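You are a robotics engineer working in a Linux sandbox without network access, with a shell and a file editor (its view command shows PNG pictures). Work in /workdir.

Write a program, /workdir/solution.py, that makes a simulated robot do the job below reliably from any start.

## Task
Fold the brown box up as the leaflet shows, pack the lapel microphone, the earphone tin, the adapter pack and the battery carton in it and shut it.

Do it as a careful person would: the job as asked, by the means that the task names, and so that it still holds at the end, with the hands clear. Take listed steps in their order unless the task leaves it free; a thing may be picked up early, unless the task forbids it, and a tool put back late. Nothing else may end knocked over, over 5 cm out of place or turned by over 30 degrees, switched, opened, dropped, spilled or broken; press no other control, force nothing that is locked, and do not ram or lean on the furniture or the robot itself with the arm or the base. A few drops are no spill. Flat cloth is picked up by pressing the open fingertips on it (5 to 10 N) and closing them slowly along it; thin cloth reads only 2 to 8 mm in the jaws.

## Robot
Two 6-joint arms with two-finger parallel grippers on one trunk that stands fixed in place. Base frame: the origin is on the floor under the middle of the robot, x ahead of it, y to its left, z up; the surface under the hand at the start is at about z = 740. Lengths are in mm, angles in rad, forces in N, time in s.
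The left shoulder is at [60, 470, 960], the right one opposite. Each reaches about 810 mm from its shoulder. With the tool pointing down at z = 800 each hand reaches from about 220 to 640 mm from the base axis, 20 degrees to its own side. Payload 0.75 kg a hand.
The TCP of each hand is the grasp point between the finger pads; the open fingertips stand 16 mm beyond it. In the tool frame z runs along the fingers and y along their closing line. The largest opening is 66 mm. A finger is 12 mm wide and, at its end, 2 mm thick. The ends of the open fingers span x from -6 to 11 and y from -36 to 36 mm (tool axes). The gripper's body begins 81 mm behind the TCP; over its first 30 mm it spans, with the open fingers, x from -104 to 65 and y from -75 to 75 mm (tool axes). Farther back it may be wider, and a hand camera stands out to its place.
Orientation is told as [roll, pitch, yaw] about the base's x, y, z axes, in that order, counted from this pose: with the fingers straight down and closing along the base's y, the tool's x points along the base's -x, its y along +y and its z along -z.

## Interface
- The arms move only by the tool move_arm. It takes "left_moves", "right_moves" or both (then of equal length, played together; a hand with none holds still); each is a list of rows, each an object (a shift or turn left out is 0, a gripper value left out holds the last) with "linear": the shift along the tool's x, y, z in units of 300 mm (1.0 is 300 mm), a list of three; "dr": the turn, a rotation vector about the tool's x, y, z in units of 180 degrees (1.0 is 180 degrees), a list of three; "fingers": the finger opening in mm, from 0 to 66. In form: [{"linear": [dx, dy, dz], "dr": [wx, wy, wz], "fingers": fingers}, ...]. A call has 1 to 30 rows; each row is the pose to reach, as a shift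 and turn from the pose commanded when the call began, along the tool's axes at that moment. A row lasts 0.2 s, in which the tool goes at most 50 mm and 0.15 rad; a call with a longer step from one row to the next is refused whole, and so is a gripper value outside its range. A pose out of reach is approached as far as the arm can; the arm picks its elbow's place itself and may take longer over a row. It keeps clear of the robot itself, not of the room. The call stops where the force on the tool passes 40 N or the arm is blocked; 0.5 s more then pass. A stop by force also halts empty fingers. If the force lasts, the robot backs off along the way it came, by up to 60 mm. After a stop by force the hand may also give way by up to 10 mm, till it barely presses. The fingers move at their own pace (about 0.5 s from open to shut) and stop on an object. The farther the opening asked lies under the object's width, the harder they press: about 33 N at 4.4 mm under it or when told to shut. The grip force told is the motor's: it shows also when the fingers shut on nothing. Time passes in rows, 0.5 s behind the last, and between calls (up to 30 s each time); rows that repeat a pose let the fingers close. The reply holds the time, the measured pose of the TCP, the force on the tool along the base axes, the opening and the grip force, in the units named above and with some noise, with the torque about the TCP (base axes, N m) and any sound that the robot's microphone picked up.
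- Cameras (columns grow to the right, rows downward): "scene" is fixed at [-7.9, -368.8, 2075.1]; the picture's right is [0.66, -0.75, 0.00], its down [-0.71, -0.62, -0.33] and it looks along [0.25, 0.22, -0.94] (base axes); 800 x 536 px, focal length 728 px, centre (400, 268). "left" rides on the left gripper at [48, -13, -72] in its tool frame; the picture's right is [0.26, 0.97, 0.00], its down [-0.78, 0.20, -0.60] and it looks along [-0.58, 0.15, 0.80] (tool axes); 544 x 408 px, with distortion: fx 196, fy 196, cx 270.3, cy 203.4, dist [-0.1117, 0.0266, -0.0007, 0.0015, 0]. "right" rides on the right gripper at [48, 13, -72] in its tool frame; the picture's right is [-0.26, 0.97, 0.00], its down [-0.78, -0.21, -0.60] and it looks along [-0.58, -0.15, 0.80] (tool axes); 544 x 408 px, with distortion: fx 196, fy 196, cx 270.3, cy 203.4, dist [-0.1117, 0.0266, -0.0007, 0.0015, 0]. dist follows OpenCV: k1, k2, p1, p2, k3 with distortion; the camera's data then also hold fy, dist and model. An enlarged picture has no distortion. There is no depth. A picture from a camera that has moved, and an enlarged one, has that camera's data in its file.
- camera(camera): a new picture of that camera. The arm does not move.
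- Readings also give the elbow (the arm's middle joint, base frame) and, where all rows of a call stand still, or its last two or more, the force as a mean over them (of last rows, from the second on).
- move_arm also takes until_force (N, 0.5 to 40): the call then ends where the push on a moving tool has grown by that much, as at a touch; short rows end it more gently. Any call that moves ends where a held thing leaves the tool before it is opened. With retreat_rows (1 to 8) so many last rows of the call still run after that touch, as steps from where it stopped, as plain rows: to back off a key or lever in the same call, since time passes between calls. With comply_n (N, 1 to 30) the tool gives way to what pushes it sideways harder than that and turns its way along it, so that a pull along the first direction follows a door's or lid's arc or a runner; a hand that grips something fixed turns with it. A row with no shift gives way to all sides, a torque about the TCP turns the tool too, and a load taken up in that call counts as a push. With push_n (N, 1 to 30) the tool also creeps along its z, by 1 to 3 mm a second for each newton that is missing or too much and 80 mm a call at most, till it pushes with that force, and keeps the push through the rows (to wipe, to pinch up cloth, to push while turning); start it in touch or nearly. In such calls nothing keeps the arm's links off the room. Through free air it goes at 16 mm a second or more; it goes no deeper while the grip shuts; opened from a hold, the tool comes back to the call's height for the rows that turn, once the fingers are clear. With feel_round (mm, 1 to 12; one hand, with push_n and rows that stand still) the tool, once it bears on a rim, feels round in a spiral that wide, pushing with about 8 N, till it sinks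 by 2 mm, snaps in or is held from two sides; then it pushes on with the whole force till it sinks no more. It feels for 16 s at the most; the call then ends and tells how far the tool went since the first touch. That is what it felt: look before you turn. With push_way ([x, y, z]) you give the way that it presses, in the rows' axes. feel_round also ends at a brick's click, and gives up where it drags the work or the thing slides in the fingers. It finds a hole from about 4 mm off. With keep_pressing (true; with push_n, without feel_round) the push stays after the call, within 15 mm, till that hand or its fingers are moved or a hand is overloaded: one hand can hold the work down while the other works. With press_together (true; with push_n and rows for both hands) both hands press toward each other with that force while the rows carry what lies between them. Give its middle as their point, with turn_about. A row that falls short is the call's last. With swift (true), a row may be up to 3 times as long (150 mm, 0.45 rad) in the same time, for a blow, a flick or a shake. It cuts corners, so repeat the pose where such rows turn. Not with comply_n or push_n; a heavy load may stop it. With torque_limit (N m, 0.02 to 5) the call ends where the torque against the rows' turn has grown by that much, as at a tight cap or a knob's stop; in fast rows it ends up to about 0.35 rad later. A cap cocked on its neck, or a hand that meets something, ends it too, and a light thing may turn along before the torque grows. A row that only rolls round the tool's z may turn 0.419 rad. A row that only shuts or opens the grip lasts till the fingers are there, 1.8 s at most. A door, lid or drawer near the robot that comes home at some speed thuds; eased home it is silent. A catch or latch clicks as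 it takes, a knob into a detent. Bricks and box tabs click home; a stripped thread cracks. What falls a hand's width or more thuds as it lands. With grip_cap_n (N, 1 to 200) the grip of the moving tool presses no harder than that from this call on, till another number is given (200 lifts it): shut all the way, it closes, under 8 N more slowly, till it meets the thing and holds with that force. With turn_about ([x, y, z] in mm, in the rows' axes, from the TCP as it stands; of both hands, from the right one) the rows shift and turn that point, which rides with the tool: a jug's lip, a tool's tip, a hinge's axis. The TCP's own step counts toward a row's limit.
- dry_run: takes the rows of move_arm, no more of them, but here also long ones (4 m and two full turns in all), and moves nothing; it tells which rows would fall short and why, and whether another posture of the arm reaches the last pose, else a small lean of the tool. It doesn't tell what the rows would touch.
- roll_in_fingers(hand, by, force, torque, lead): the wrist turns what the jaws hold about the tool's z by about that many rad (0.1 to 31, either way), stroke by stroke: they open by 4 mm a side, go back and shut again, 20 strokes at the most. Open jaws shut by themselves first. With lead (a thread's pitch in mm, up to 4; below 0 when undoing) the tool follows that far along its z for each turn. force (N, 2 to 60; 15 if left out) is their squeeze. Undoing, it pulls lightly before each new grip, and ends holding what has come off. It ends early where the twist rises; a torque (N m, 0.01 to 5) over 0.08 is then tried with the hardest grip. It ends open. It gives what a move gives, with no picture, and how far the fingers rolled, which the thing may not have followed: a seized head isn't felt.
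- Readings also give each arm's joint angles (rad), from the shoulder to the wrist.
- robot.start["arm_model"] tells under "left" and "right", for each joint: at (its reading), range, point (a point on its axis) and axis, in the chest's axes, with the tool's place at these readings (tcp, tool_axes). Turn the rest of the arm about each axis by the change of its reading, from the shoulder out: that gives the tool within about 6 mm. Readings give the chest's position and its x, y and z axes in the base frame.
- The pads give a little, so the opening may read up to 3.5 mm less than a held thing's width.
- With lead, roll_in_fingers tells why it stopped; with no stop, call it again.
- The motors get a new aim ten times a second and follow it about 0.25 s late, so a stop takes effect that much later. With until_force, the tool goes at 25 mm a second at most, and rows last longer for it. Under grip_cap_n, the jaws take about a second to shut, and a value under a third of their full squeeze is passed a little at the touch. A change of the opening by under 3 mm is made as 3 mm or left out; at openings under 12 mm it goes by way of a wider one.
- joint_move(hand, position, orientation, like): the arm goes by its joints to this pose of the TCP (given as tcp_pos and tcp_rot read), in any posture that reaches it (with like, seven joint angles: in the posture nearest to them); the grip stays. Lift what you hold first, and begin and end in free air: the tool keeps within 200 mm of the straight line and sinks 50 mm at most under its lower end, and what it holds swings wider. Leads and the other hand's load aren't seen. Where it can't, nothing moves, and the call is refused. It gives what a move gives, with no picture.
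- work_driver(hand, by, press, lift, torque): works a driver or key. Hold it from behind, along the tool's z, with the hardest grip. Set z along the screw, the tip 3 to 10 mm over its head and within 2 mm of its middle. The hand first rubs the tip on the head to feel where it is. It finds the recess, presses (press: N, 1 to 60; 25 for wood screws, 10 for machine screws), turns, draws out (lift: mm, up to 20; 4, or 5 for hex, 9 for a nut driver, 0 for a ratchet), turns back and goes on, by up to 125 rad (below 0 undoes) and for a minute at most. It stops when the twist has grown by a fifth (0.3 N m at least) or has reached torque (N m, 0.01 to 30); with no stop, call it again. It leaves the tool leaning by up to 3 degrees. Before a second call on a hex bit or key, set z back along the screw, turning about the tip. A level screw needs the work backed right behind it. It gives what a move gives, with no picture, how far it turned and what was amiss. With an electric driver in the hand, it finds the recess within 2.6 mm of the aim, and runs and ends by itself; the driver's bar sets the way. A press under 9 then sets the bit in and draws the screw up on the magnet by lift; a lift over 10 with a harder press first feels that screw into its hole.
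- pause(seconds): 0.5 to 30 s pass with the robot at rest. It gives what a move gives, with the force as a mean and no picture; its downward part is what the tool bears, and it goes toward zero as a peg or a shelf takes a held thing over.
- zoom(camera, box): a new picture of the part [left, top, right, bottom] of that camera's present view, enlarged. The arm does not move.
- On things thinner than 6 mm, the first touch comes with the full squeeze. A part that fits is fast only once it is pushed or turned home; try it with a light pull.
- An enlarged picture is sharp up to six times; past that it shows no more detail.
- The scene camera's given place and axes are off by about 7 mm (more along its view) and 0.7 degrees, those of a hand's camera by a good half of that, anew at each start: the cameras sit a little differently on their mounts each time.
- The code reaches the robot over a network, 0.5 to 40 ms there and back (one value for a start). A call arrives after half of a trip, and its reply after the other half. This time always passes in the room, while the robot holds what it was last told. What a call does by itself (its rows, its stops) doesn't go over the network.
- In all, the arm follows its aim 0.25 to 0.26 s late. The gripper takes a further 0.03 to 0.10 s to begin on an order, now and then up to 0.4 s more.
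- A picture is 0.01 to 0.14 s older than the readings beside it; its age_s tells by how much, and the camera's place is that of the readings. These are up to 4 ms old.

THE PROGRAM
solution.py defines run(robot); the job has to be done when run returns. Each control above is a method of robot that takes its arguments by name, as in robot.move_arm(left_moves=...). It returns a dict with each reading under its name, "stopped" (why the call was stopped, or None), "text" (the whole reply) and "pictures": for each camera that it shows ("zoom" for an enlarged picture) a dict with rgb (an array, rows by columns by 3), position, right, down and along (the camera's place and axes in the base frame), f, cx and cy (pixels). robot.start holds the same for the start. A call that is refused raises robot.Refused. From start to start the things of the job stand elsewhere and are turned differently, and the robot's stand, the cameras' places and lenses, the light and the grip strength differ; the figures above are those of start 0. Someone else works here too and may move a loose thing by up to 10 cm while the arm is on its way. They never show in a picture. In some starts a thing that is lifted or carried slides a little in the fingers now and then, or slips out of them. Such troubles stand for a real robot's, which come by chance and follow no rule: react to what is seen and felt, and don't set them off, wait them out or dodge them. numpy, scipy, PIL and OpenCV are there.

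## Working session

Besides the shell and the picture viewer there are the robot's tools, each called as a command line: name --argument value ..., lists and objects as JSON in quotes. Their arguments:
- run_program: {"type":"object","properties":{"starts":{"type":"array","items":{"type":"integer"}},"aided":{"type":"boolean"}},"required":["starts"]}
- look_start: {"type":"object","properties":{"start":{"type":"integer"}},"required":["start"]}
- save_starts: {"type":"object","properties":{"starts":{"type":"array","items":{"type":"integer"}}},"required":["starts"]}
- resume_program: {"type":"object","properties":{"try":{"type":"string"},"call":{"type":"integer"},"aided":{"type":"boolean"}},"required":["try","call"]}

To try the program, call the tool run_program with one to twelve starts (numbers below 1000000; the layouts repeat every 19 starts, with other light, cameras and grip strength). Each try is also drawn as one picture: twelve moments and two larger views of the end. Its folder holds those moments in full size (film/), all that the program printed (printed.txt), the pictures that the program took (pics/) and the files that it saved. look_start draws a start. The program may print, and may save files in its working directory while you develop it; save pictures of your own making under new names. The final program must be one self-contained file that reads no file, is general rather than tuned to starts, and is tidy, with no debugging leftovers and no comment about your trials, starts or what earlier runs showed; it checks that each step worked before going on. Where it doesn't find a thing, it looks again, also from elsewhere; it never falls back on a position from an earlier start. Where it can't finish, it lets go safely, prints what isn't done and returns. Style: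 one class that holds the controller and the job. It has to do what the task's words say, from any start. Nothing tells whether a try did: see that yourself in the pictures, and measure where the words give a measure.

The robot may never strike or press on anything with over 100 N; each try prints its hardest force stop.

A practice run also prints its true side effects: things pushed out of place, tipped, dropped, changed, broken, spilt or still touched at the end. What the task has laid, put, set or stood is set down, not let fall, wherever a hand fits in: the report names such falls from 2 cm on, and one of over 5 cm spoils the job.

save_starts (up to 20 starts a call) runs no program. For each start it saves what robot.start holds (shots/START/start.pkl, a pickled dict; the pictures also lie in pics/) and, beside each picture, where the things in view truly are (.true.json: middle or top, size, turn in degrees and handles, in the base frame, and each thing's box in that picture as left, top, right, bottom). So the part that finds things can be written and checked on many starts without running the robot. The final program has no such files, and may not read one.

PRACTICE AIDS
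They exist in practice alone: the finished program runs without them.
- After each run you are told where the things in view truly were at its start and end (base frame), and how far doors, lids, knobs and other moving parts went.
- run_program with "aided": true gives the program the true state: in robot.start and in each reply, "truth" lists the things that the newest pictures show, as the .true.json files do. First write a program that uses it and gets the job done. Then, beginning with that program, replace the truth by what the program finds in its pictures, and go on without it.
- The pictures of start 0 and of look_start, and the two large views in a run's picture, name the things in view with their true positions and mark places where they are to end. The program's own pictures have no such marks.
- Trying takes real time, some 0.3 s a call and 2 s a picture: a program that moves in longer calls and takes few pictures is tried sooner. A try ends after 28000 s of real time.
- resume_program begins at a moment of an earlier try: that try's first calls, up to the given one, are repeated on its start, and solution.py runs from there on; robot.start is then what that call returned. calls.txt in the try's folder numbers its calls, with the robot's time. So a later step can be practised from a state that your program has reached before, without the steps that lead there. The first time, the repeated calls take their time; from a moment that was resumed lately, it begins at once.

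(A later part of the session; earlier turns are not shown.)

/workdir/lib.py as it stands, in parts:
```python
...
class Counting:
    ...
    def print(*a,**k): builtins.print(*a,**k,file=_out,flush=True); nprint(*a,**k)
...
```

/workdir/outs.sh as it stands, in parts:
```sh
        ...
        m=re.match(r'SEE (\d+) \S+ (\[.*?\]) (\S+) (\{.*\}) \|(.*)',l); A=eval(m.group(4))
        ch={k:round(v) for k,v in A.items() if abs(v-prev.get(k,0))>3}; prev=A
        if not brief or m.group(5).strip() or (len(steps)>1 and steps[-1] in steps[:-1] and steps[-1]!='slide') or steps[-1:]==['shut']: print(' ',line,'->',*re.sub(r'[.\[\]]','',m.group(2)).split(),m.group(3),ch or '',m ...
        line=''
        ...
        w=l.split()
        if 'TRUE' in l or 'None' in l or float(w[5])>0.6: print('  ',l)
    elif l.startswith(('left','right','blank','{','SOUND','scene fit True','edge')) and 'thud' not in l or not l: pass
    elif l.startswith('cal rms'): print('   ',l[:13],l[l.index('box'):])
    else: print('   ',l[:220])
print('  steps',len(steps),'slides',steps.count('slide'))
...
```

run_program --starts '[104,105,108,109,110,111,112,113]' --aided true

```text
start 104: the program ran to its end; ended at 1716 s after 985 calls; force stops 0; side effects: none; picture: runs/057_start104/film.png
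truly, at the start (base frame, mm): brown box middle [476.0, 38.0, 741.0], turned 6.0 degrees; lapel microphone middle [539.0, -254.0, 754.0], turned -83.0 degrees; brown box inside top [476.0, 40.0, 743.0], turned 6.0 degrees; earphone tin middle [458.0, -260.0, 754.0], turned -86.0 degrees; adapter pack middle [383.0, -266.0, 754.0], turned -89.0 degrees; battery carton middle [317.0, -271.0, 753.0], turned -82.0 degrees; brown box left side middle [355.0, 25.0, 741.0], turned to 0.0 degrees (shut 90.0, open 0.0); brown box left front ear middle [368.0, -92.0, 741.0], turned to -0.0 degrees (shut 90.0, open 0.0); brown box left back ear middle [343.0, 140.0, 741.0], turned to 0.0 degrees (shut 90.0, open 0.0); brown box front wall middle [488.0, -77.0, 741.0], turned to -0.0 degrees (shut 90.0, open 0.0); brown box wall top middle [491.0, -105.0, 741.0], turned to -0.0 degrees (shut 90.0, open 0.0); brown box back wall middle [463.0, 154.0, 741.0], turned to -0.0 degrees (shut 90.0, open 0.0); brown box inner wall middle [494.0, -132.0, 741.0], turned to 0.0 degrees (shut 90.0, open 0.0); goods tray middle [431.0, -263.0, 745.0], turned -86.0 degrees; brown box left lid wing middle [341.0, 255.0, 741.0], turned to 0.0 degrees (shut 90.0, open 0.0); brown box right side middle [596.0, 51.0, 741.0], turned to 0.0 degrees (shut 90.0, open 0.0)
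truly, at the end (base frame, mm): brown box middle [423.0, -54.0, 741.0], turned 2.0 degrees; lapel microphone middle [458.0, -82.0, 753.0], turned -88.0 degrees; brown box inside top [423.0, -52.0, 743.0], turned 2.0 degrees; goods tray middle [433.0, -262.0, 745.0], turned -86.0 degrees
truly, parts that move: brown box left side turns from 90 (shut) to 0 (open) degrees: 0 at the start, 0 to 158.3 on the way, 89.9 at the end; brown box left front ear turns from 90 (shut) to 0 (open) degrees: -0 at the start, -70.4 to 147.5 on the way, 89.6 at the end; brown box left back ear turns from 90 (shut) to 0 (open) degrees: 0 at the start, -70.4 to 148 on the way, 89.4 at the end; brown box front wall turns from 90 (shut) to 0 (open) degrees: -0 at the start, -0.2 to 90.6 on the way, 89.5 at the end; brown box wall top turns from 90 (shut) to 0 (open) degrees: -0 at the start, -0 to 98.1 on the way, 80.7 at the end; brown box back wall turns from 90 (shut) to 0 (open) degrees: -0 at the start, -0.1 to 90.5 on the way, 87.6 at the end; brown box inner wall turns from 90 (shut) to 0 (open) degrees: 0 at the start, -0.2 to 109.9 on the way, 98.4 at the end; brown box left lid wing turns from 90 (shut) to 0 (open) degrees: 0 at the start, 0 to 160.1 on the way, 88.7 at the end

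start 105: the program ran to its end; ended at 1541 s after 880 calls; force stops 2, the hardest at 44 N; side effects: none; picture: runs/057_start105/film.png
truly, at the start (base frame, mm): brown box middle [467.0, 3.0, 741.0], turned 6.0 degrees; lapel microphone middle [480.0, -278.0, 754.0], turned -89.0 degrees; brown box inside top [467.0, 4.0, 743.0], turned 6.0 degrees; earphone tin middle [400.0, -275.0, 754.0], turned -92.0 degrees; adapter pack middle [325.0, -271.0, 754.0], turned -95.0 degrees; battery carton middle [258.0, -268.0, 753.0], turned -88.0 degrees; brown box left side middle [346.0, -10.0, 741.0], turned to 0.0 degrees (shut 90.0, open 0.0); brown box left back ear middle [335.0, 106.0, 741.0], turned to 0.0 degrees (shut 90.0, open 0.0); brown box left front ear middle [358.0, -126.0, 741.0], turned to -0.0 degrees (shut 90.0, open 0.0); goods tray middle [373.0, -273.0, 745.0], turned -92.0 degrees; brown box back wall middle [455.0, 118.0, 741.0], turned to -0.0 degrees (shut 90.0, open 0.0); brown box front wall middle [479.0, -113.0, 741.0], turned to -0.0 degrees (shut 90.0, open 0.0); brown box wall top middle [481.0, -141.0, 741.0], turned to -0.0 degrees (shut 90.0, open 0.0); brown box left lid wing middle [333.0, 221.0, 741.0], turned to 0.0 degrees (shut 90.0, open 0.0); brown box inner wall middle [484.0, -168.0, 741.0], turned to 0.0 degrees (shut 90.0, open 0.0); brown box lid middle [444.0, 229.0, 741.0], turned to 0.0 degrees (shut 90.0, open 0.0)
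truly, at the end (base frame, mm): brown box middle [430.0, -58.0, 741.0], turned 2.0 degrees; brown box inside top [430.0, -56.0, 743.0], turned 2.0 degrees; goods tray middle [373.0, -273.0, 745.0], turned -92.0 degrees
truly, parts that move: brown box left side turns from 90 (shut) to 0 (open) degrees: 0 at the start, 0 to 157.7 on the way, 89.9 at the end; brown box left back ear turns from 90 (shut) to 0 (open) degrees: 0 at the start, -67.9 to 149 on the way, 89.4 at the end; brown box left front ear turns from 90 (shut) to 0 (open) degrees: -0 at the start, -67.9 to 144.2 on the way, 89.6 at the end; brown box back wall turns from 90 (shut) to 0 (open) degrees: -0 at the start, -0.2 to 90.5 on the way, 87.5 at the end; brown box front wall turns from 90 (shut) to 0 (open) degrees: -0 at the start, -0.2 to 90.6 on the way, 89.5 at the end; brown box wall top turns from 90 (shut) to 0 (open) degrees: -0 at the start, -0.2 to 98.3 on the way, 80.9 at the end; brown box left lid wing turns from 90 (shut) to 0 (open) degrees: 0 at the start, 0 to 158.6 on the way, 90.5 at the end; brown box inner wall turns from 90 (shut) to 0 (open) degrees: 0 at the start, -0.2 to 109.4 on the way, 98.2 at the end

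start 108: the program ran to its end; ended at 843 s after 470 calls; force stops 2, the hardest at 44 N; side effects: none; picture: runs/057_start108/film.png
truly, at the start (base frame, mm): brown box middle [376.0, 34.0, 741.0], turned -8.0 degrees; lapel microphone middle [495.0, -279.0, 754.0], turned -89.0 degrees; brown box inside top [376.0, 36.0, 743.0], turned -8.0 degrees; earphone tin middle [414.0, -276.0, 754.0], turned -92.0 degrees; adapter pack middle [339.0, -273.0, 754.0], turned -95.0 degrees; battery carton middle [272.0, -271.0, 753.0], turned -88.0 degrees; goods tray middle [387.0, -275.0, 745.0], turned -92.0 degrees; brown box left side middle [256.0, 51.0, 741.0], turned to 0.0 degrees (shut 90.0, open 0.0); brown box left front ear middle [239.0, -65.0, 741.0], turned to -0.0 degrees (shut 90.0, open 0.0); brown box front wall middle [359.0, -81.0, 741.0], turned to -0.0 degrees (shut 90.0, open 0.0); brown box wall top middle [355.0, -109.0, 741.0], turned to -0.0 degrees (shut 90.0, open 0.0); brown box inner wall middle [351.0, -136.0, 741.0], turned to 0.0 degrees (shut 90.0, open 0.0); brown box left back ear middle [272.0, 166.0, 741.0], turned to 0.0 degrees (shut 90.0, open 0.0); brown box back wall middle [392.0, 149.0, 741.0], turned to -0.0 degrees (shut 90.0, open 0.0); brown box right side middle [495.0, 17.0, 741.0], turned to 0.0 degrees (shut 90.0, open 0.0); brown box right front ear middle [479.0, -99.0, 741.0], turned to -0.0 degrees (shut 90.0, open 0.0)
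truly, at the end (base frame, mm): brown box middle [427.0, 93.0, 741.0], turned 3.0 degrees; lapel microphone middle [495.0, -279.0, 754.0], turned -89.0 degrees; brown box inside top [427.0, 94.0, 743.0], turned 3.0 degrees; earphone tin middle [414.0, -276.0, 754.0], turned -92.0 degrees; adapter pack middle [339.0, -273.0, 754.0], turned -95.0 degrees; battery carton middle [272.0, -271.0, 753.0], turned -88.0 degrees; brown box lid flap middle [408.0, 426.0, 742.0], turned to 0.0 degrees (shut 90.0, open 0.0); brown box left lid wing middle [303.0, 317.0, 742.0], turned to 0.1 degrees (shut 90.0, open 0.0); brown box lid middle [414.0, 320.0, 741.0], turned to -0.0 degrees (shut 90.0, open 0.0); goods tray middle [387.0, -275.0, 745.0], turned -92.0 degrees; brown box right lid wing middle [525.0, 329.0, 742.0], turned to 0.0 degrees (shut 90.0, open 0.0); brown box left back ear middle [354.0, 179.0, 765.0], turned to 86.6 degrees (shut 90.0, open 0.0); brown box back wall middle [421.0, 209.0, 741.0], turned to -0.0 degrees (shut 90.0, open 0.0)
truly, parts that move: brown box left side turns from 90 (shut) to 0 (open) degrees: 0 at the start, 0 to 158.3 on the way, 91.9 at the end; brown box left front ear turns from 90 (shut) to 0 (open) degrees: -0 at the start, -70 to 144.6 on the way, 88.6 at the end; brown box front wall turns from 90 (shut) to 0 (open) degrees: -0 at the start, -0.3 to 91.2 on the way, 52.5 at the end; brown box wall top turns from 90 (shut) to 0 (open) degrees: -0 at the start, -0 to 98.2 on the way, 55.7 at the end; brown box inner wall turns from 90 (shut) to 0 (open) degrees: 0 at the start, -0.1 to 109.8 on the way, 64.1 at the end; brown box left back ear turns from 90 (shut) to 0 (open) degrees: 0 at the start, -69.9 to 146.3 on the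 way, 86.6 at the end; brown box back wall turns from 90 (shut) to 0 (open) degrees: -0 at the start, -0 to 0.2 on the way, -0 at the end; brown box right side turns from 90 (shut) to 0 (open) degrees: 0 at the start, 0 to 155.6 on the way, 91.9 at the end

start 109: the program ran to its end; ended at 1578 s after 914 calls; force stops 0; side effects: none; picture: runs/057_start109/film.png
truly, at the start (base frame, mm): brown box middle [427.0, 28.0, 741.0], turned -6.0 degrees; lapel microphone middle [560.0, -266.0, 754.0], turned -80.0 degrees; brown box inside top [427.0, 30.0, 743.0], turned -6.0 degrees; earphone tin middle [480.0, -276.0, 754.0], turned -83.0 degrees; adapter pack middle [405.0, -284.0, 754.0], turned -86.0 degrees; battery carton middle [339.0, -292.0, 753.0], turned -79.0 degrees; brown box left side middle [307.0, 42.0, 741.0], turned to 0.0 degrees (shut 90.0, open 0.0); brown box left back ear middle [320.0, 157.0, 741.0], turned to 0.0 degrees (shut 90.0, open 0.0); brown box back wall middle [440.0, 144.0, 741.0], turned to -0.0 degrees (shut 90.0, open 0.0); brown box left front ear middle [294.0, -75.0, 741.0], turned to -0.0 degrees (shut 90.0, open 0.0); brown box front wall middle [414.0, -87.0, 741.0], turned to -0.0 degrees (shut 90.0, open 0.0); brown box wall top middle [411.0, -115.0, 741.0], turned to -0.0 degrees (shut 90.0, open 0.0); goods tray middle [453.0, -279.0, 745.0], turned -83.0 degrees; brown box right side middle [548.0, 14.0, 741.0], turned to 0.0 degrees (shut 90.0, open 0.0); brown box inner wall middle [408.0, -142.0, 741.0], turned to 0.0 degrees (shut 90.0, open 0.0); brown box left lid wing middle [343.0, 270.0, 741.0], turned to 0.0 degrees (shut 90.0, open 0.0)
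truly, at the end (base frame, mm): brown box middle [428.0, -56.0, 741.0], turned -2.0 degrees; lapel microphone middle [460.0, -85.0, 753.0], turned -93.0 degrees; brown box inside top [428.0, -54.0, 743.0], turned -2.0 degrees; goods tray middle [453.0, -279.0, 745.0], turned -83.0 degrees
truly, parts that move: brown box left side turns from 90 (shut) to 0 (open) degrees: 0 at the start, 0 to 158.2 on the way, 89.9 at the end; brown box left back ear turns from 90 (shut) to 0 (open) degrees: 0 at the start, -69.5 to 146.2 on the way, 89.4 at the end; brown box back wall turns from 90 (shut) to 0 (open) degrees: -0 at the start, -0.2 to 90.5 on the way, 87.5 at the end; brown box left front ear turns from 90 (shut) to 0 (open) degrees: -0 at the start, -69.5 to 142.2 on the way, 89.6 at the end; brown box front wall turns from 90 (shut) to 0 (open) degrees: -0 at the start, -0.2 to 90.6 on the way, 89.5 at the end; brown box wall top turns from 90 (shut) to 0 (open) degrees: -0 at the start, -0 to 98.1 on the way, 80.3 at the end; brown box right side turns from 90 (shut) to 0 (open) degrees: 0 at the start, 0 to 159 on the way, 89.9 at the end; brown box inner wall turns from 90 (shut) to 0 (open) degrees: 0 at the start, -0.3 to 109 on the way, 98.8 at the end

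start 110: the program ran to its end; ended at 1408 s after 805 calls; force stops 0; side effects: none; picture: runs/057_start110/film.png
truly, at the start (base frame, mm): brown box middle [466.0, 5.0, 741.0], turned 2.0 degrees; lapel microphone middle [535.0, -276.0, 754.0], turned -93.0 degrees; brown box inside top [466.0, 7.0, 743.0], turned 2.0 degrees; earphone tin middle [454.0, -267.0, 754.0], turned -96.0 degrees; adapter pack middle [380.0, -260.0, 754.0], turned -99.0 degrees; battery carton middle [313.0, -253.0, 753.0], turned -92.0 degrees; brown box left side middle [345.0, 2.0, 741.0], turned to 0.0 degrees (shut 90.0, open 0.0); brown box left back ear middle [342.0, 117.0, 741.0], turned to 0.0 degrees (shut 90.0, open 0.0); goods tray middle [427.0, -265.0, 745.0], turned -96.0 degrees; brown box left front ear middle [348.0, -116.0, 741.0], turned to -0.0 degrees (shut 90.0, open 0.0); brown box back wall middle [463.0, 121.0, 741.0], turned to -0.0 degrees (shut 90.0, open 0.0); brown box left lid wing middle [348.0, 232.0, 741.0], turned to 0.0 degrees (shut 90.0, open 0.0); brown box front wall middle [469.0, -111.0, 741.0], turned to -0.0 degrees (shut 90.0, open 0.0); brown box inner wall middle [470.0, -167.0, 741.0], turned to 0.0 degrees (shut 90.0, open 0.0); brown box wall top middle [470.0, -139.0, 741.0], turned to -0.0 degrees (shut 90.0, open 0.0); brown box lid middle [460.0, 232.0, 741.0], turned to 0.0 degrees (shut 90.0, open 0.0)
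truly, at the end (base frame, mm): brown box middle [425.0, -54.0, 741.0], turned 2.0 degrees; lapel microphone middle [462.0, -76.0, 753.0], turned -88.0 degrees; brown box inside top [425.0, -52.0, 743.0], turned 2.0 degrees; goods tray middle [427.0, -265.0, 745.0], turned -96.0 degrees; brown box wall top middle [427.0, -142.0, 791.0], turned to 80.1 degrees (shut 90.0, open 0.0)
truly, parts that move: brown box left side turns from 90 (shut) to 0 (open) degrees: 0 at the start, 0 to 157.7 on the way, 89.8 at the end; brown box left back ear turns from 90 (shut) to 0 (open) degrees: 0 at the start, -68.5 to 145.7 on the way, 89.4 at the end; brown box left front ear turns from 90 (shut) to 0 (open) degrees: -0 at the start, -68.5 to 142.8 on the way, 89.6 at the end; brown box back wall turns from 90 (shut) to 0 (open) degrees: -0 at the start, -0.6 to 90.5 on the way, 87.5 at the end; brown box left lid wing turns from 90 (shut) to 0 (open) degrees: 0 at the start, 0 to 151.6 on the way, 89.3 at the end; brown box front wall turns from 90 (shut) to 0 (open) degrees: -0 at the start, -0.3 to 91.1 on the way, 89.5 at the end; brown box inner wall turns from 90 (shut) to 0 (open) degrees: 0 at the start, -0.2 to 109.7 on the way, 98.9 at the end; brown box wall top turns from 90 (shut) to 0 (open) degrees: -0 at the start, -0 to 98 on the way, 80.1 at the end

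start 111: the program ran to its end; ended at 1440 s after 818 calls; force stops 0; side effects: none; picture: runs/057_start111/film.png
truly, at the start (base frame, mm): brown box middle [407.0, -3.0, 741.0], turned 0.0 degrees; lapel microphone middle [562.0, -301.0, 754.0], turned -80.0 degrees; brown box inside top [407.0, -1.0, 743.0], turned 0.0 degrees; earphone tin middle [481.0, -311.0, 754.0], turned -83.0 degrees; adapter pack middle [407.0, -321.0, 754.0], turned -86.0 degrees; battery carton middle [340.0, -329.0, 753.0], turned -79.0 degrees; brown box left side middle [286.0, -4.0, 741.0], turned to 0.0 degrees (shut 90.0, open 0.0); brown box left front ear middle [287.0, -121.0, 741.0], turned to -0.0 degrees (shut 90.0, open 0.0); brown box left back ear middle [285.0, 112.0, 741.0], turned to 0.0 degrees (shut 90.0, open 0.0); brown box front wall middle [408.0, -119.0, 741.0], turned to -0.0 degrees (shut 90.0, open 0.0); brown box back wall middle [406.0, 113.0, 741.0], turned to -0.0 degrees (shut 90.0, open 0.0); brown box wall top middle [408.0, -147.0, 741.0], turned to -0.0 degrees (shut 90.0, open 0.0); goods tray middle [454.0, -315.0, 745.0], turned -83.0 degrees; brown box inner wall middle [408.0, -175.0, 741.0], turned to 0.0 degrees (shut 90.0, open 0.0); brown box left lid wing middle [294.0, 227.0, 741.0], turned to 0.0 degrees (shut 90.0, open 0.0); brown box right side middle [528.0, -2.0, 741.0], turned to 0.0 degrees (shut 90.0, open 0.0)
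truly, at the end (base frame, mm): brown box middle [425.0, -50.0, 741.0], turned -1.0 degrees; lapel microphone middle [461.0, -75.0, 753.0], turned -92.0 degrees; brown box inside top [425.0, -49.0, 743.0], turned -1.0 degrees; goods tray middle [454.0, -315.0, 745.0], turned -83.0 degrees
truly, parts that move: brown box left side turns from 90 (shut) to 0 (open) degrees: 0 at the start, 0 to 158.4 on the way, 90 at the end; brown box left front ear turns from 90 (shut) to 0 (open) degrees: -0 at the start, -70.5 to 144.8 on the way, 89.6 at the end; brown box left back ear turns from 90 (shut) to 0 (open) degrees: 0 at the start, -70.5 to 149.4 on the way, 89.4 at the end; brown box front wall turns from 90 (shut) to 0 (open) degrees: -0 at the start, -0.2 to 90.7 on the way, 89.5 at the end; brown box back wall turns from 90 (shut) to 0 (open) degrees: -0 at the start, -0.1 to 90.5 on the way, 87.5 at the end; brown box wall top turns from 90 (shut) to 0 (open) degrees: -0 at the start, -0 to 97.8 on the way, 81.2 at the end; brown box inner wall turns from 90 (shut) to 0 (open) degrees: 0 at the start, -0.1 to 109.2 on the way, 97.9 at the end; brown box left lid wing turns from 90 (shut) to 0 (open) degrees: 0 at the start, 0 to 151.6 on the way, 88.8 at the end

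start 112: the program ran to its end; ended at 1404 s after 806 calls; force stops 0; side effects: none; picture: runs/057_start112/film.png
truly, at the start (base frame, mm): brown box middle [439.0, 42.0, 741.0], turned -3.0 degrees; lapel microphone middle [587.0, -248.0, 754.0], turned -80.0 degrees; brown box inside top [439.0, 44.0, 743.0], turned -3.0 degrees; earphone tin middle [507.0, -257.0, 754.0], turned -83.0 degrees; adapter pack middle [432.0, -266.0, 754.0], turned -86.0 degrees; battery carton middle [366.0, -273.0, 753.0], turned -79.0 degrees; goods tray middle [480.0, -260.0, 745.0], turned -83.0 degrees; brown box left side middle [318.0, 49.0, 741.0], turned to 0.0 degrees (shut 90.0, open 0.0); brown box left back ear middle [324.0, 164.0, 741.0], turned to 0.0 degrees (shut 90.0, open 0.0); brown box back wall middle [445.0, 158.0, 741.0], turned to -0.0 degrees (shut 90.0, open 0.0); brown box left front ear middle [312.0, -69.0, 741.0], turned to -0.0 degrees (shut 90.0, open 0.0); brown box front wall middle [433.0, -74.0, 741.0], turned to -0.0 degrees (shut 90.0, open 0.0); brown box wall top middle [431.0, -102.0, 741.0], turned to -0.0 degrees (shut 90.0, open 0.0); brown box left lid wing middle [339.0, 278.0, 741.0], turned to 0.0 degrees (shut 90.0, open 0.0); brown box inner wall middle [430.0, -129.0, 741.0], turned to 0.0 degrees (shut 90.0, open 0.0); brown box right side middle [560.0, 36.0, 741.0], turned to 0.0 degrees (shut 90.0, open 0.0)
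truly, at the end (base frame, mm): brown box middle [435.0, -47.0, 741.0], turned 1.0 degrees; lapel microphone middle [471.0, -74.0, 753.0], turned -89.0 degrees; brown box inside top [435.0, -46.0, 743.0], turned 1.0 degrees; goods tray middle [480.0, -260.0, 745.0], turned -83.0 degrees
truly, parts that move: brown box left side turns from 90 (shut) to 0 (open) degrees: 0 at the start, 0 to 157 on the way, 89.9 at the end; brown box left back ear turns from 90 (shut) to 0 (open) degrees: 0 at the start, -65.8 to 146.8 on the way, 89.4 at the end; brown box back wall turns from 90 (shut) to 0 (open) degrees: -0 at the start, -0.6 to 90.5 on the way, 87.5 at the end; brown box left front ear turns from 90 (shut) to 0 (open) degrees: -0 at the start, -65.8 to 144.1 on the way, 89.6 at the end; brown box front wall turns from 90 (shut) to 0 (open) degrees: -0 at the start, -0.2 to 90.6 on the way, 89.5 at the end; brown box wall top turns from 90 (shut) to 0 (open) degrees: -0 at the start, -0 to 98 on the way, 81.3 at the end; brown box left lid wing turns from 90 (shut) to 0 (open) degrees: 0 at the start, 0 to 154.4 on the way, 89.8 at the end; brown box inner wall turns from 90 (shut) to 0 (open) degrees: 0 at the start, -0.5 to 104.1 on the way, 97.8 at the end

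start 113: the program ran to its end; ended at 1482 s after 846 calls; force stops 1, the hardest at 40 N; side effects: none; picture: runs/057_start113/film.png
truly, at the start (base frame, mm): brown box middle [449.0, 56.0, 741.0], turned -4.0 degrees; lapel microphone middle [535.0, -300.0, 754.0], turned -100.0 degrees; brown box inside top [449.0, 58.0, 743.0], turned -4.0 degrees; earphone tin middle [456.0, -282.0, 754.0], turned -103.0 degrees; adapter pack middle [383.0, -265.0, 754.0], turned -106.0 degrees; battery carton middle [318.0, -250.0, 753.0], turned -99.0 degrees; brown box left side middle [328.0, 64.0, 741.0], turned to 0.0 degrees (shut 90.0, open 0.0); brown box left front ear middle [321.0, -53.0, 741.0], turned to -0.0 degrees (shut 90.0, open 0.0); goods tray middle [430.0, -276.0, 745.0], turned -103.0 degrees; brown box front wall middle [442.0, -60.0, 741.0], turned to -0.0 degrees (shut 90.0, open 0.0); brown box left back ear middle [336.0, 179.0, 741.0], turned to 0.0 degrees (shut 90.0, open 0.0); brown box wall top middle [440.0, -88.0, 741.0], turned to -0.0 degrees (shut 90.0, open 0.0); brown box inner wall middle [438.0, -115.0, 741.0], turned to 0.0 degrees (shut 90.0, open 0.0); brown box back wall middle [457.0, 172.0, 741.0], turned to -0.0 degrees (shut 90.0, open 0.0); brown box right side middle [570.0, 49.0, 741.0], turned to 0.0 degrees (shut 90.0, open 0.0); brown box right front ear middle [563.0, -69.0, 741.0], turned to -0.0 degrees (shut 90.0, open 0.0)
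truly, at the end (base frame, mm): brown box middle [429.0, -58.0, 741.0], turned 2.0 degrees; brown box inside top [428.0, -56.0, 743.0], turned 2.0 degrees; goods tray middle [430.0, -276.0, 745.0], turned -103.0 degrees
truly, parts that move: brown box left side turns from 90 (shut) to 0 (open) degrees: 0 at the start, 0 to 152.1 on the way, 89.2 at the end; brown box left front ear turns from 90 (shut) to 0 (open) degrees: -0 at the start, -50.1 to 144.9 on the way, 89.6 at the end; brown box front wall turns from 90 (shut) to 0 (open) degrees: -0 at the start, -0.2 to 90.6 on the way, 89.5 at the end; brown box left back ear turns from 90 (shut) to 0 (open) degrees: 0 at the start, -50.1 to 145.2 on the way, 89.5 at the end; brown box wall top turns from 90 (shut) to 0 (open) degrees: -0 at the start, -0 to 98 on the way, 79.8 at the end; brown box inner wall turns from 90 (shut) to 0 (open) degrees: 0 at the start, -0.3 to 109.4 on the way, 99.3 at the end; brown box back wall turns from 90 (shut) to 0 (open) degrees: -0 at the start, -0.1 to 90.5 on the way, 87.6 at the end; brown box right side turns from 90 (shut) to 0 (open) degrees: 0 at the start, 0 to 155.2 on the way, 89.3 at the end
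```

```bash
cd /workdir; sed -i "s/'scene fit True','edge'/'scene fit True','scene [0.','edge'/; s/if abs(v-prev/if abs(v-prev/" outs.sh; python3 - <<'Q'
s=open('/workdir/outs.sh').read()
s=s.replace("if not brief or m.group(5).strip() or","if not brief or 'misfit' in m.group(5) or 'xy' in m.group(5) or line.endswith('_16',0,len(line.split()[0]) if line else 0) or")
s=s.replace("else: print('   ',l[:220])","elif l.startswith('  upset') and 'force' in l: pass\n    elif l.startswith('STOP'): print('   ',steps[-1:],l[:60])\n    else: print('   ',l[:160])")
s=s.replace("if 'TRUE' in l or 'None' in l or float(w[5])>0.6","if 'TRUE' in l or 'None' in l or float(w[5])>1.6")
open('/workdir/outs.sh','w').write(s)
Q
./outs.sh 8 b | cut -c1-200
```

```text
== runs/057_start104
    cal rms 0.95  box [475.44  34.71 740.  ] 5.66
  prise_side_far_14 74 -> 434 94 4.8 {near side: 7} TRUE {near side: 13, far side: 13, xy: [2.0, 1.0]}
  prise_side_far_16 101 -> 428 93 7.7 {far side: 17} TRUE {far side: 22}
  fold_side_near 179 -> 446 90 -1.5 {near side: 94, near back ear: -38} 
  prise_rim_far_wing_16 531 -> 428 -55 5.4 {far wing: 20} 
  fold_rim_near_wing 652 -> 423 -59 1.6 {near wing: 94} 
     find 751 earphone tin scene 1.43 [-108. -214.] -6 (TRUE, [26.0, -207.0, 14.0], 0)
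      study earphone tin 0.42 0.41 [[0.99, 0.11, 0.0, 26.9], [-0.11, 0.99, 0.0, -207.51], [0.0, 0.0, 1.0, 13.5]]
     find 804 lapel microphone scene None (TRUE, [107.0, -204.0, 14.0], 0)
      study lapel microphone 0.38 0.31 [[1.0, -0.1, 0.0, 107.54], [0.1, 1.0, 0.0, -204.56], [0.0, 0.0, 1.0, 14.0]]
      upset: the jaws have missed the lapel microphone
     find 833 lapel microphone scene None (TRUE, [95.0, -207.0, 14.0], 0)
      study lapel microphone 0.33 0.27 [[1.0, -0.09, 0.0, 95.98], [0.09, 1.0, 0.0, -207.24], [0.0, 0.0, 1.0, 14.0]]
  fetch_lapel_microphone 842 -> 423 -57 1.6  
     find 863 lapel microphone scene 3.39 [14. -3.] 109 (TRUE, [33.0, -29.0, 13.0], 0)
      study lapel microphone 0.51 0.44 [[1.0, -0.0, 0.0, 34.3], [0.0, 1.0, 0.0, -26.74], [0.0, 0.0, 1.0, 14.0]]
      study adapter pack 0.52 0.51 [[1.0, 0.02, 0.0, -46.58], [-0.02, 1.0, 0.0, -209.62], [0.0, 0.0, 1.0, 13.5]]
     find 900 adapter pack scene 4.38 [-32.  -3.] 75 (TRUE, [-34.0, -30.0, 13.0], 0)
      study adapter pack 0.49 0.36 [[1.0, 0.0, 0.0, -34.06], [-0.0, 1.0, 0.0, -28.72], [0.0, 0.0, 1.0, 13.5]]
     find 912 lapel microphone scene 2.75 [ 34. -28.] -179
      study lapel microphone 0.28 0.24 [[1.0, 0.0, 0.0, 34.25], [-0.0, 1.0, 0.0, -28.24], [0.0, 0.0, 1.0, 14.0]]
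     find 922 adapter pack scene 4.42 [-32.  -3.] 75 (TRUE, [-34.0, -30.0, 13.0], 0)
      study adapter pack 0.46 0.37 [[1.0, -0.01, 0.0, -33.15], [0.01, 1.0, 0.0, -29.46], [0.0, 0.0, 1.0, 13.5]]
  shut 931 -> 422 -55 1.8 {back wall: 88, lid: 91, flap: 87} 
  steps 33 slides 4
== runs/057_start105
    cal rms 0.7 f box [469.05   4.07 740.  ] 6.06
    [prise_front_14] STOP 320 stopped in row 11 (right hand): the force on the to
  prise_front_16 329 -> 447 92 3.1 {inner wall: 11} 
  prise_rim_far_wing_16 520 -> 433 -54 4.5 {far wing: 14} TRUE {far wing: 19}
  fold_rim_near_wing 636 -> 433 -54 2.9 {near wing: 93} TRUE {flap: 12}
    [fetch_lapel_microphone] STOP 785 stopped in row 1 (right hand): the force on the too
  fetch_lapel_microphone 795 -> 434 -53 2.9  
  shut 832 -> 432 -55 2.5 {back wall: 88, lid: 97, flap: 87} TRUE {far back ear: 89}
  steps 33 slides 5
== runs/057_start108
    cal rms 0.58  box [376.83  29.49 740.  ] -8.38
   -> 377 29 -8.4  misfit 0.02
  fold_front_roll_front_wall 383 -> 420 84 2.4 {front wall: 88, wall top: 79, inner wall: 100} TRUE {near front ear: 90, wall top: 70, inner wall: 108}
    [fold_front_roll_front_wall] STOP 428 stopped in row 2 (right hand): the force on the too
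  fold_front_roll_front_wall 419 -> 426 89 2.8 {front wall: 51, wall top: 54, inner wall: 58} 
    [fold_front_roll_front_wall] STOP 453 stopped in row 3 (right hand): the force on the too
  fold_front_roll_front_wall 437 -> 428 88 2.8 {inner wall: 63} 
    GIVEUP locking the front wall didnt work 462
  steps 15 slides 1
== runs/057_start109
    cal rms 0.71  box [425.48  27.85 740.  ] -6.85
  fold_side_far 173 -> 427 90 4.0 {far side: 94, far front ear: -41, far back ear: -39} 
  fold_rim_near_wing 596 -> 420 -56 -5.3 {near wing: 87} 
  fold_rim_near_wing 628 -> 420 -56 -5.5 {near wing: 95} 
      study earphone tin 0.12 0.11 [[-0.11, -0.99, 0.0, 59.67], [0.99, -0.11, 0.0, -220.84], [0.0, 0.0, 1.0, 13.5]]
      upset: the jaws have missed the earphone tin
  fetch_earphone_tin 773 -> 427 -53 -2.3  
  shut 861 -> 426 -56 -2.3 {back wall: 88, lid: 94, flap: 87} 
  steps 33 slides 5
== runs/057_start110
    cal rms 1.03  box [469.19   0.38 740.  ] 1.24
  prise_rim_far_wing_16 479 -> 432 -57 3.1 {far wing: 15} TRUE {far wing: 19}
  shut 758 -> 428 -57 1.1 {back wall: 87, lid: 97, flap: 87} 
  steps 29 slides 4
== runs/057_start111
    cal rms 0.68  box [407.8   -6.99 740.  ] -0.1
  prise_side_far_16 108 -> 431 88 6.8 {far side: 12} TRUE {far side: 20}
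  shut 765 -> 425 -53 -2.1 {back wall: 88, lid: 97, flap: 87} 
  steps 29 slides 4
== runs/057_start112
    cal rms 0.69  box [435.95  41.58 740.  ] -3.23
  prise_side_far_16 108 -> 431 93 5.9 {far side: 13} TRUE {far side: 21}
     find 667 earphone tin hand 0.02 [  68. -210.] 2 (TRUE, [65.0, -215.0, 14.0], 0)
  shut 752 -> 432 -47 1.1 {back wall: 88, lid: 96, flap: 87} 
  steps 29 slides 4
== runs/057_start113
    cal rms 0.6 f box [447.58  61.06 740.  ] -3.31
    [fold_front_roll_front_wall] STOP 365 stopped in row 1 (right hand): the force on the too
  fold_front_roll_front_wall 374 -> 433 97 3.8 {front wall: 91, inner wall: 98} 
  prise_rim_far_wing_16 498 -> 432 -50 5.0 {far wing: 15} TRUE {far wing: 19}
      upset: stopped in row 7 (right hand): the held thing left the tool; the commanded pose is now the measured one
  fetch_battery_carton 732 -> 429 -49 2.3  
  shut 798 -> 428 -51 2.3 {back wall: 88, lid: 97, flap: 87} 
  steps 30 slides 3
```

```bash
cd /workdir && ls && wc -l src/*.py && cat mk.sh e15.py ed.py notes.sh outs.sh
```

```text
__pycache__
an1.py
an10.py
an11.py
an12.py
an13.py
an14.py
an2.py
an3.py
an4.py
an5.py
an6.py
an7.py
an8.py
an9.py
e1.py
e10.py
e11.py
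e12.py
e13.py
e14.py
e15.py
e16.py
e17.py
e2.py
e3.py
e4.py
e5.py
e6.py
e7.py
e8.py
e9.py
ed.py
last.sh
lib.py
lib0.py
mk.sh
mock.py
mockall.py
notes.sh
outs.sh
pics
rect.py
runs
sheet.py
shots
solution.py
src
srch.py
start0
t1.py
tmp
vis0.py
vt0.py
vt1.py
vt2.py
vt3.py
vt4.py
vt5.py
vt6.py
vt7.py
vt8.py
   184 src/a_geom.py
   217 src/b_blank.py
   158 src/b_fit.py
    90 src/b_goods.py
   343 src/c_core.py
   353 src/d_fold.py
    92 src/dev.py
   130 src/e_goods.py
    98 src/e_lid.py
   209 src/f_job.py
  1874 total
#!/bin/bash
cd /workdir; cat src/[a-c]_*.py $(ls src/[d-g]_*.py 2>/dev/null) src/dev.py $1 > solution.py; cat src/[a-c]_*.py $(ls src/[d-g]_*.py 2>/dev/null) src/dev.py > lib.py; python3 -m py_compile solution.py
def run(robot):
    b=begin(robot)
    try: b.job()
    except GiveUp as e:
        print('GIVEUP',e,b.robot.n); b.back_off()
def sub(f,a,b):
    f='/workdir/src/'+f; s=open(f).read(); assert s.count(a)==1,(f,a,s.count(a)); open(f,'w').write(s.replace(a,b))
def between(f,a,b,new):
    f='/workdir/src/'+f; s=open(f).read(); assert s.count(a)==1,(f,a,s.count(a)); i=s.index(a); j=s.index(b,i+1) if b else len(s); open(f,'w').write(s[:i]+new+s[j:])
#!/bin/bash
# notes.sh from to [run] : notes of calls in a range
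cd /workdir; d=${3:+runs/$3*}; d=${d:-$(ls -d runs/* | tail -1)}
awk -v a=$1 -v b=$2 '{ if (match($0,/^  \[[0-9]+\]/)) n=substr($0,4,RLENGTH-4)+0; else if ($1=="SEE") n=$2+0; if (n>=a && n<=b) print }' $d/notes.txt | sed 's/  */ /g; s/, /,/g; s/\[ /[/g; s/{} //; s/'"'"'//g' | cut -c1-220
#!/bin/bash
# outs.sh N : short account of the last N runs
cd /workdir; for d in $(ls -d runs/* | tail -${1:-1}); do echo "== $d"; python3 - $d $2 <<'Q'
import sys,re,ast
prev={}; line=''; brief=len(sys.argv)>2; steps=[]
for l in open(sys.argv[1]+'/out.txt'):
    l=l.rstrip()
    if l.startswith('STEP'): line=l[5:]; steps.append(line.split()[0])
    elif l.startswith('SEE'):
        m=re.match(r'SEE (\d+) \S+ (\[.*?\]) (\S+) (\{.*\}) \|(.*)',l); A=eval(m.group(4))
        ch={k:round(v) for k,v in A.items() if abs(v-prev.get(k,0))>3}; prev=A
        if not brief or 'misfit' in m.group(5) or 'xy' in m.group(5) or line.endswith('_16',0,len(line.split()[0]) if line else 0) or (len(steps)>1 and steps[-1] in steps[:-1] and steps[-1]!='slide') or steps[-1:]==['shut']: print(' ',line,'->',*re.sub(r'[.\[\]]','',m.group(2)).split(),m.group(3),ch or '',m.group(5).strip())
        line=''
    elif 'easiest' in l:
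        if float(l.split()[-1])<-3: print('   ',l.strip())
    elif l.startswith('  find'):
        w=l.split()
        if 'TRUE' in l or 'None' in l or float(w[5])>1.6: print('  ',l)
    elif l.startswith(('left','right','blank','{','SOUND','scene fit True','scene [0.','edge')) and 'thud' not in l or not l: pass
    elif l.startswith('cal rms'): print('   ',l[:13],l[l.index('box'):])
    elif l.startswith('  upset') and 'force' in l: pass
    elif l.startswith('STOP'): print('   ',steps[-1:],l[:60])
    else: print('   ',l[:160])
print('  steps',len(steps),'slides',steps.count('slide'))
Q
done | tr -d "'" | sed 's/np.float64//g'
```

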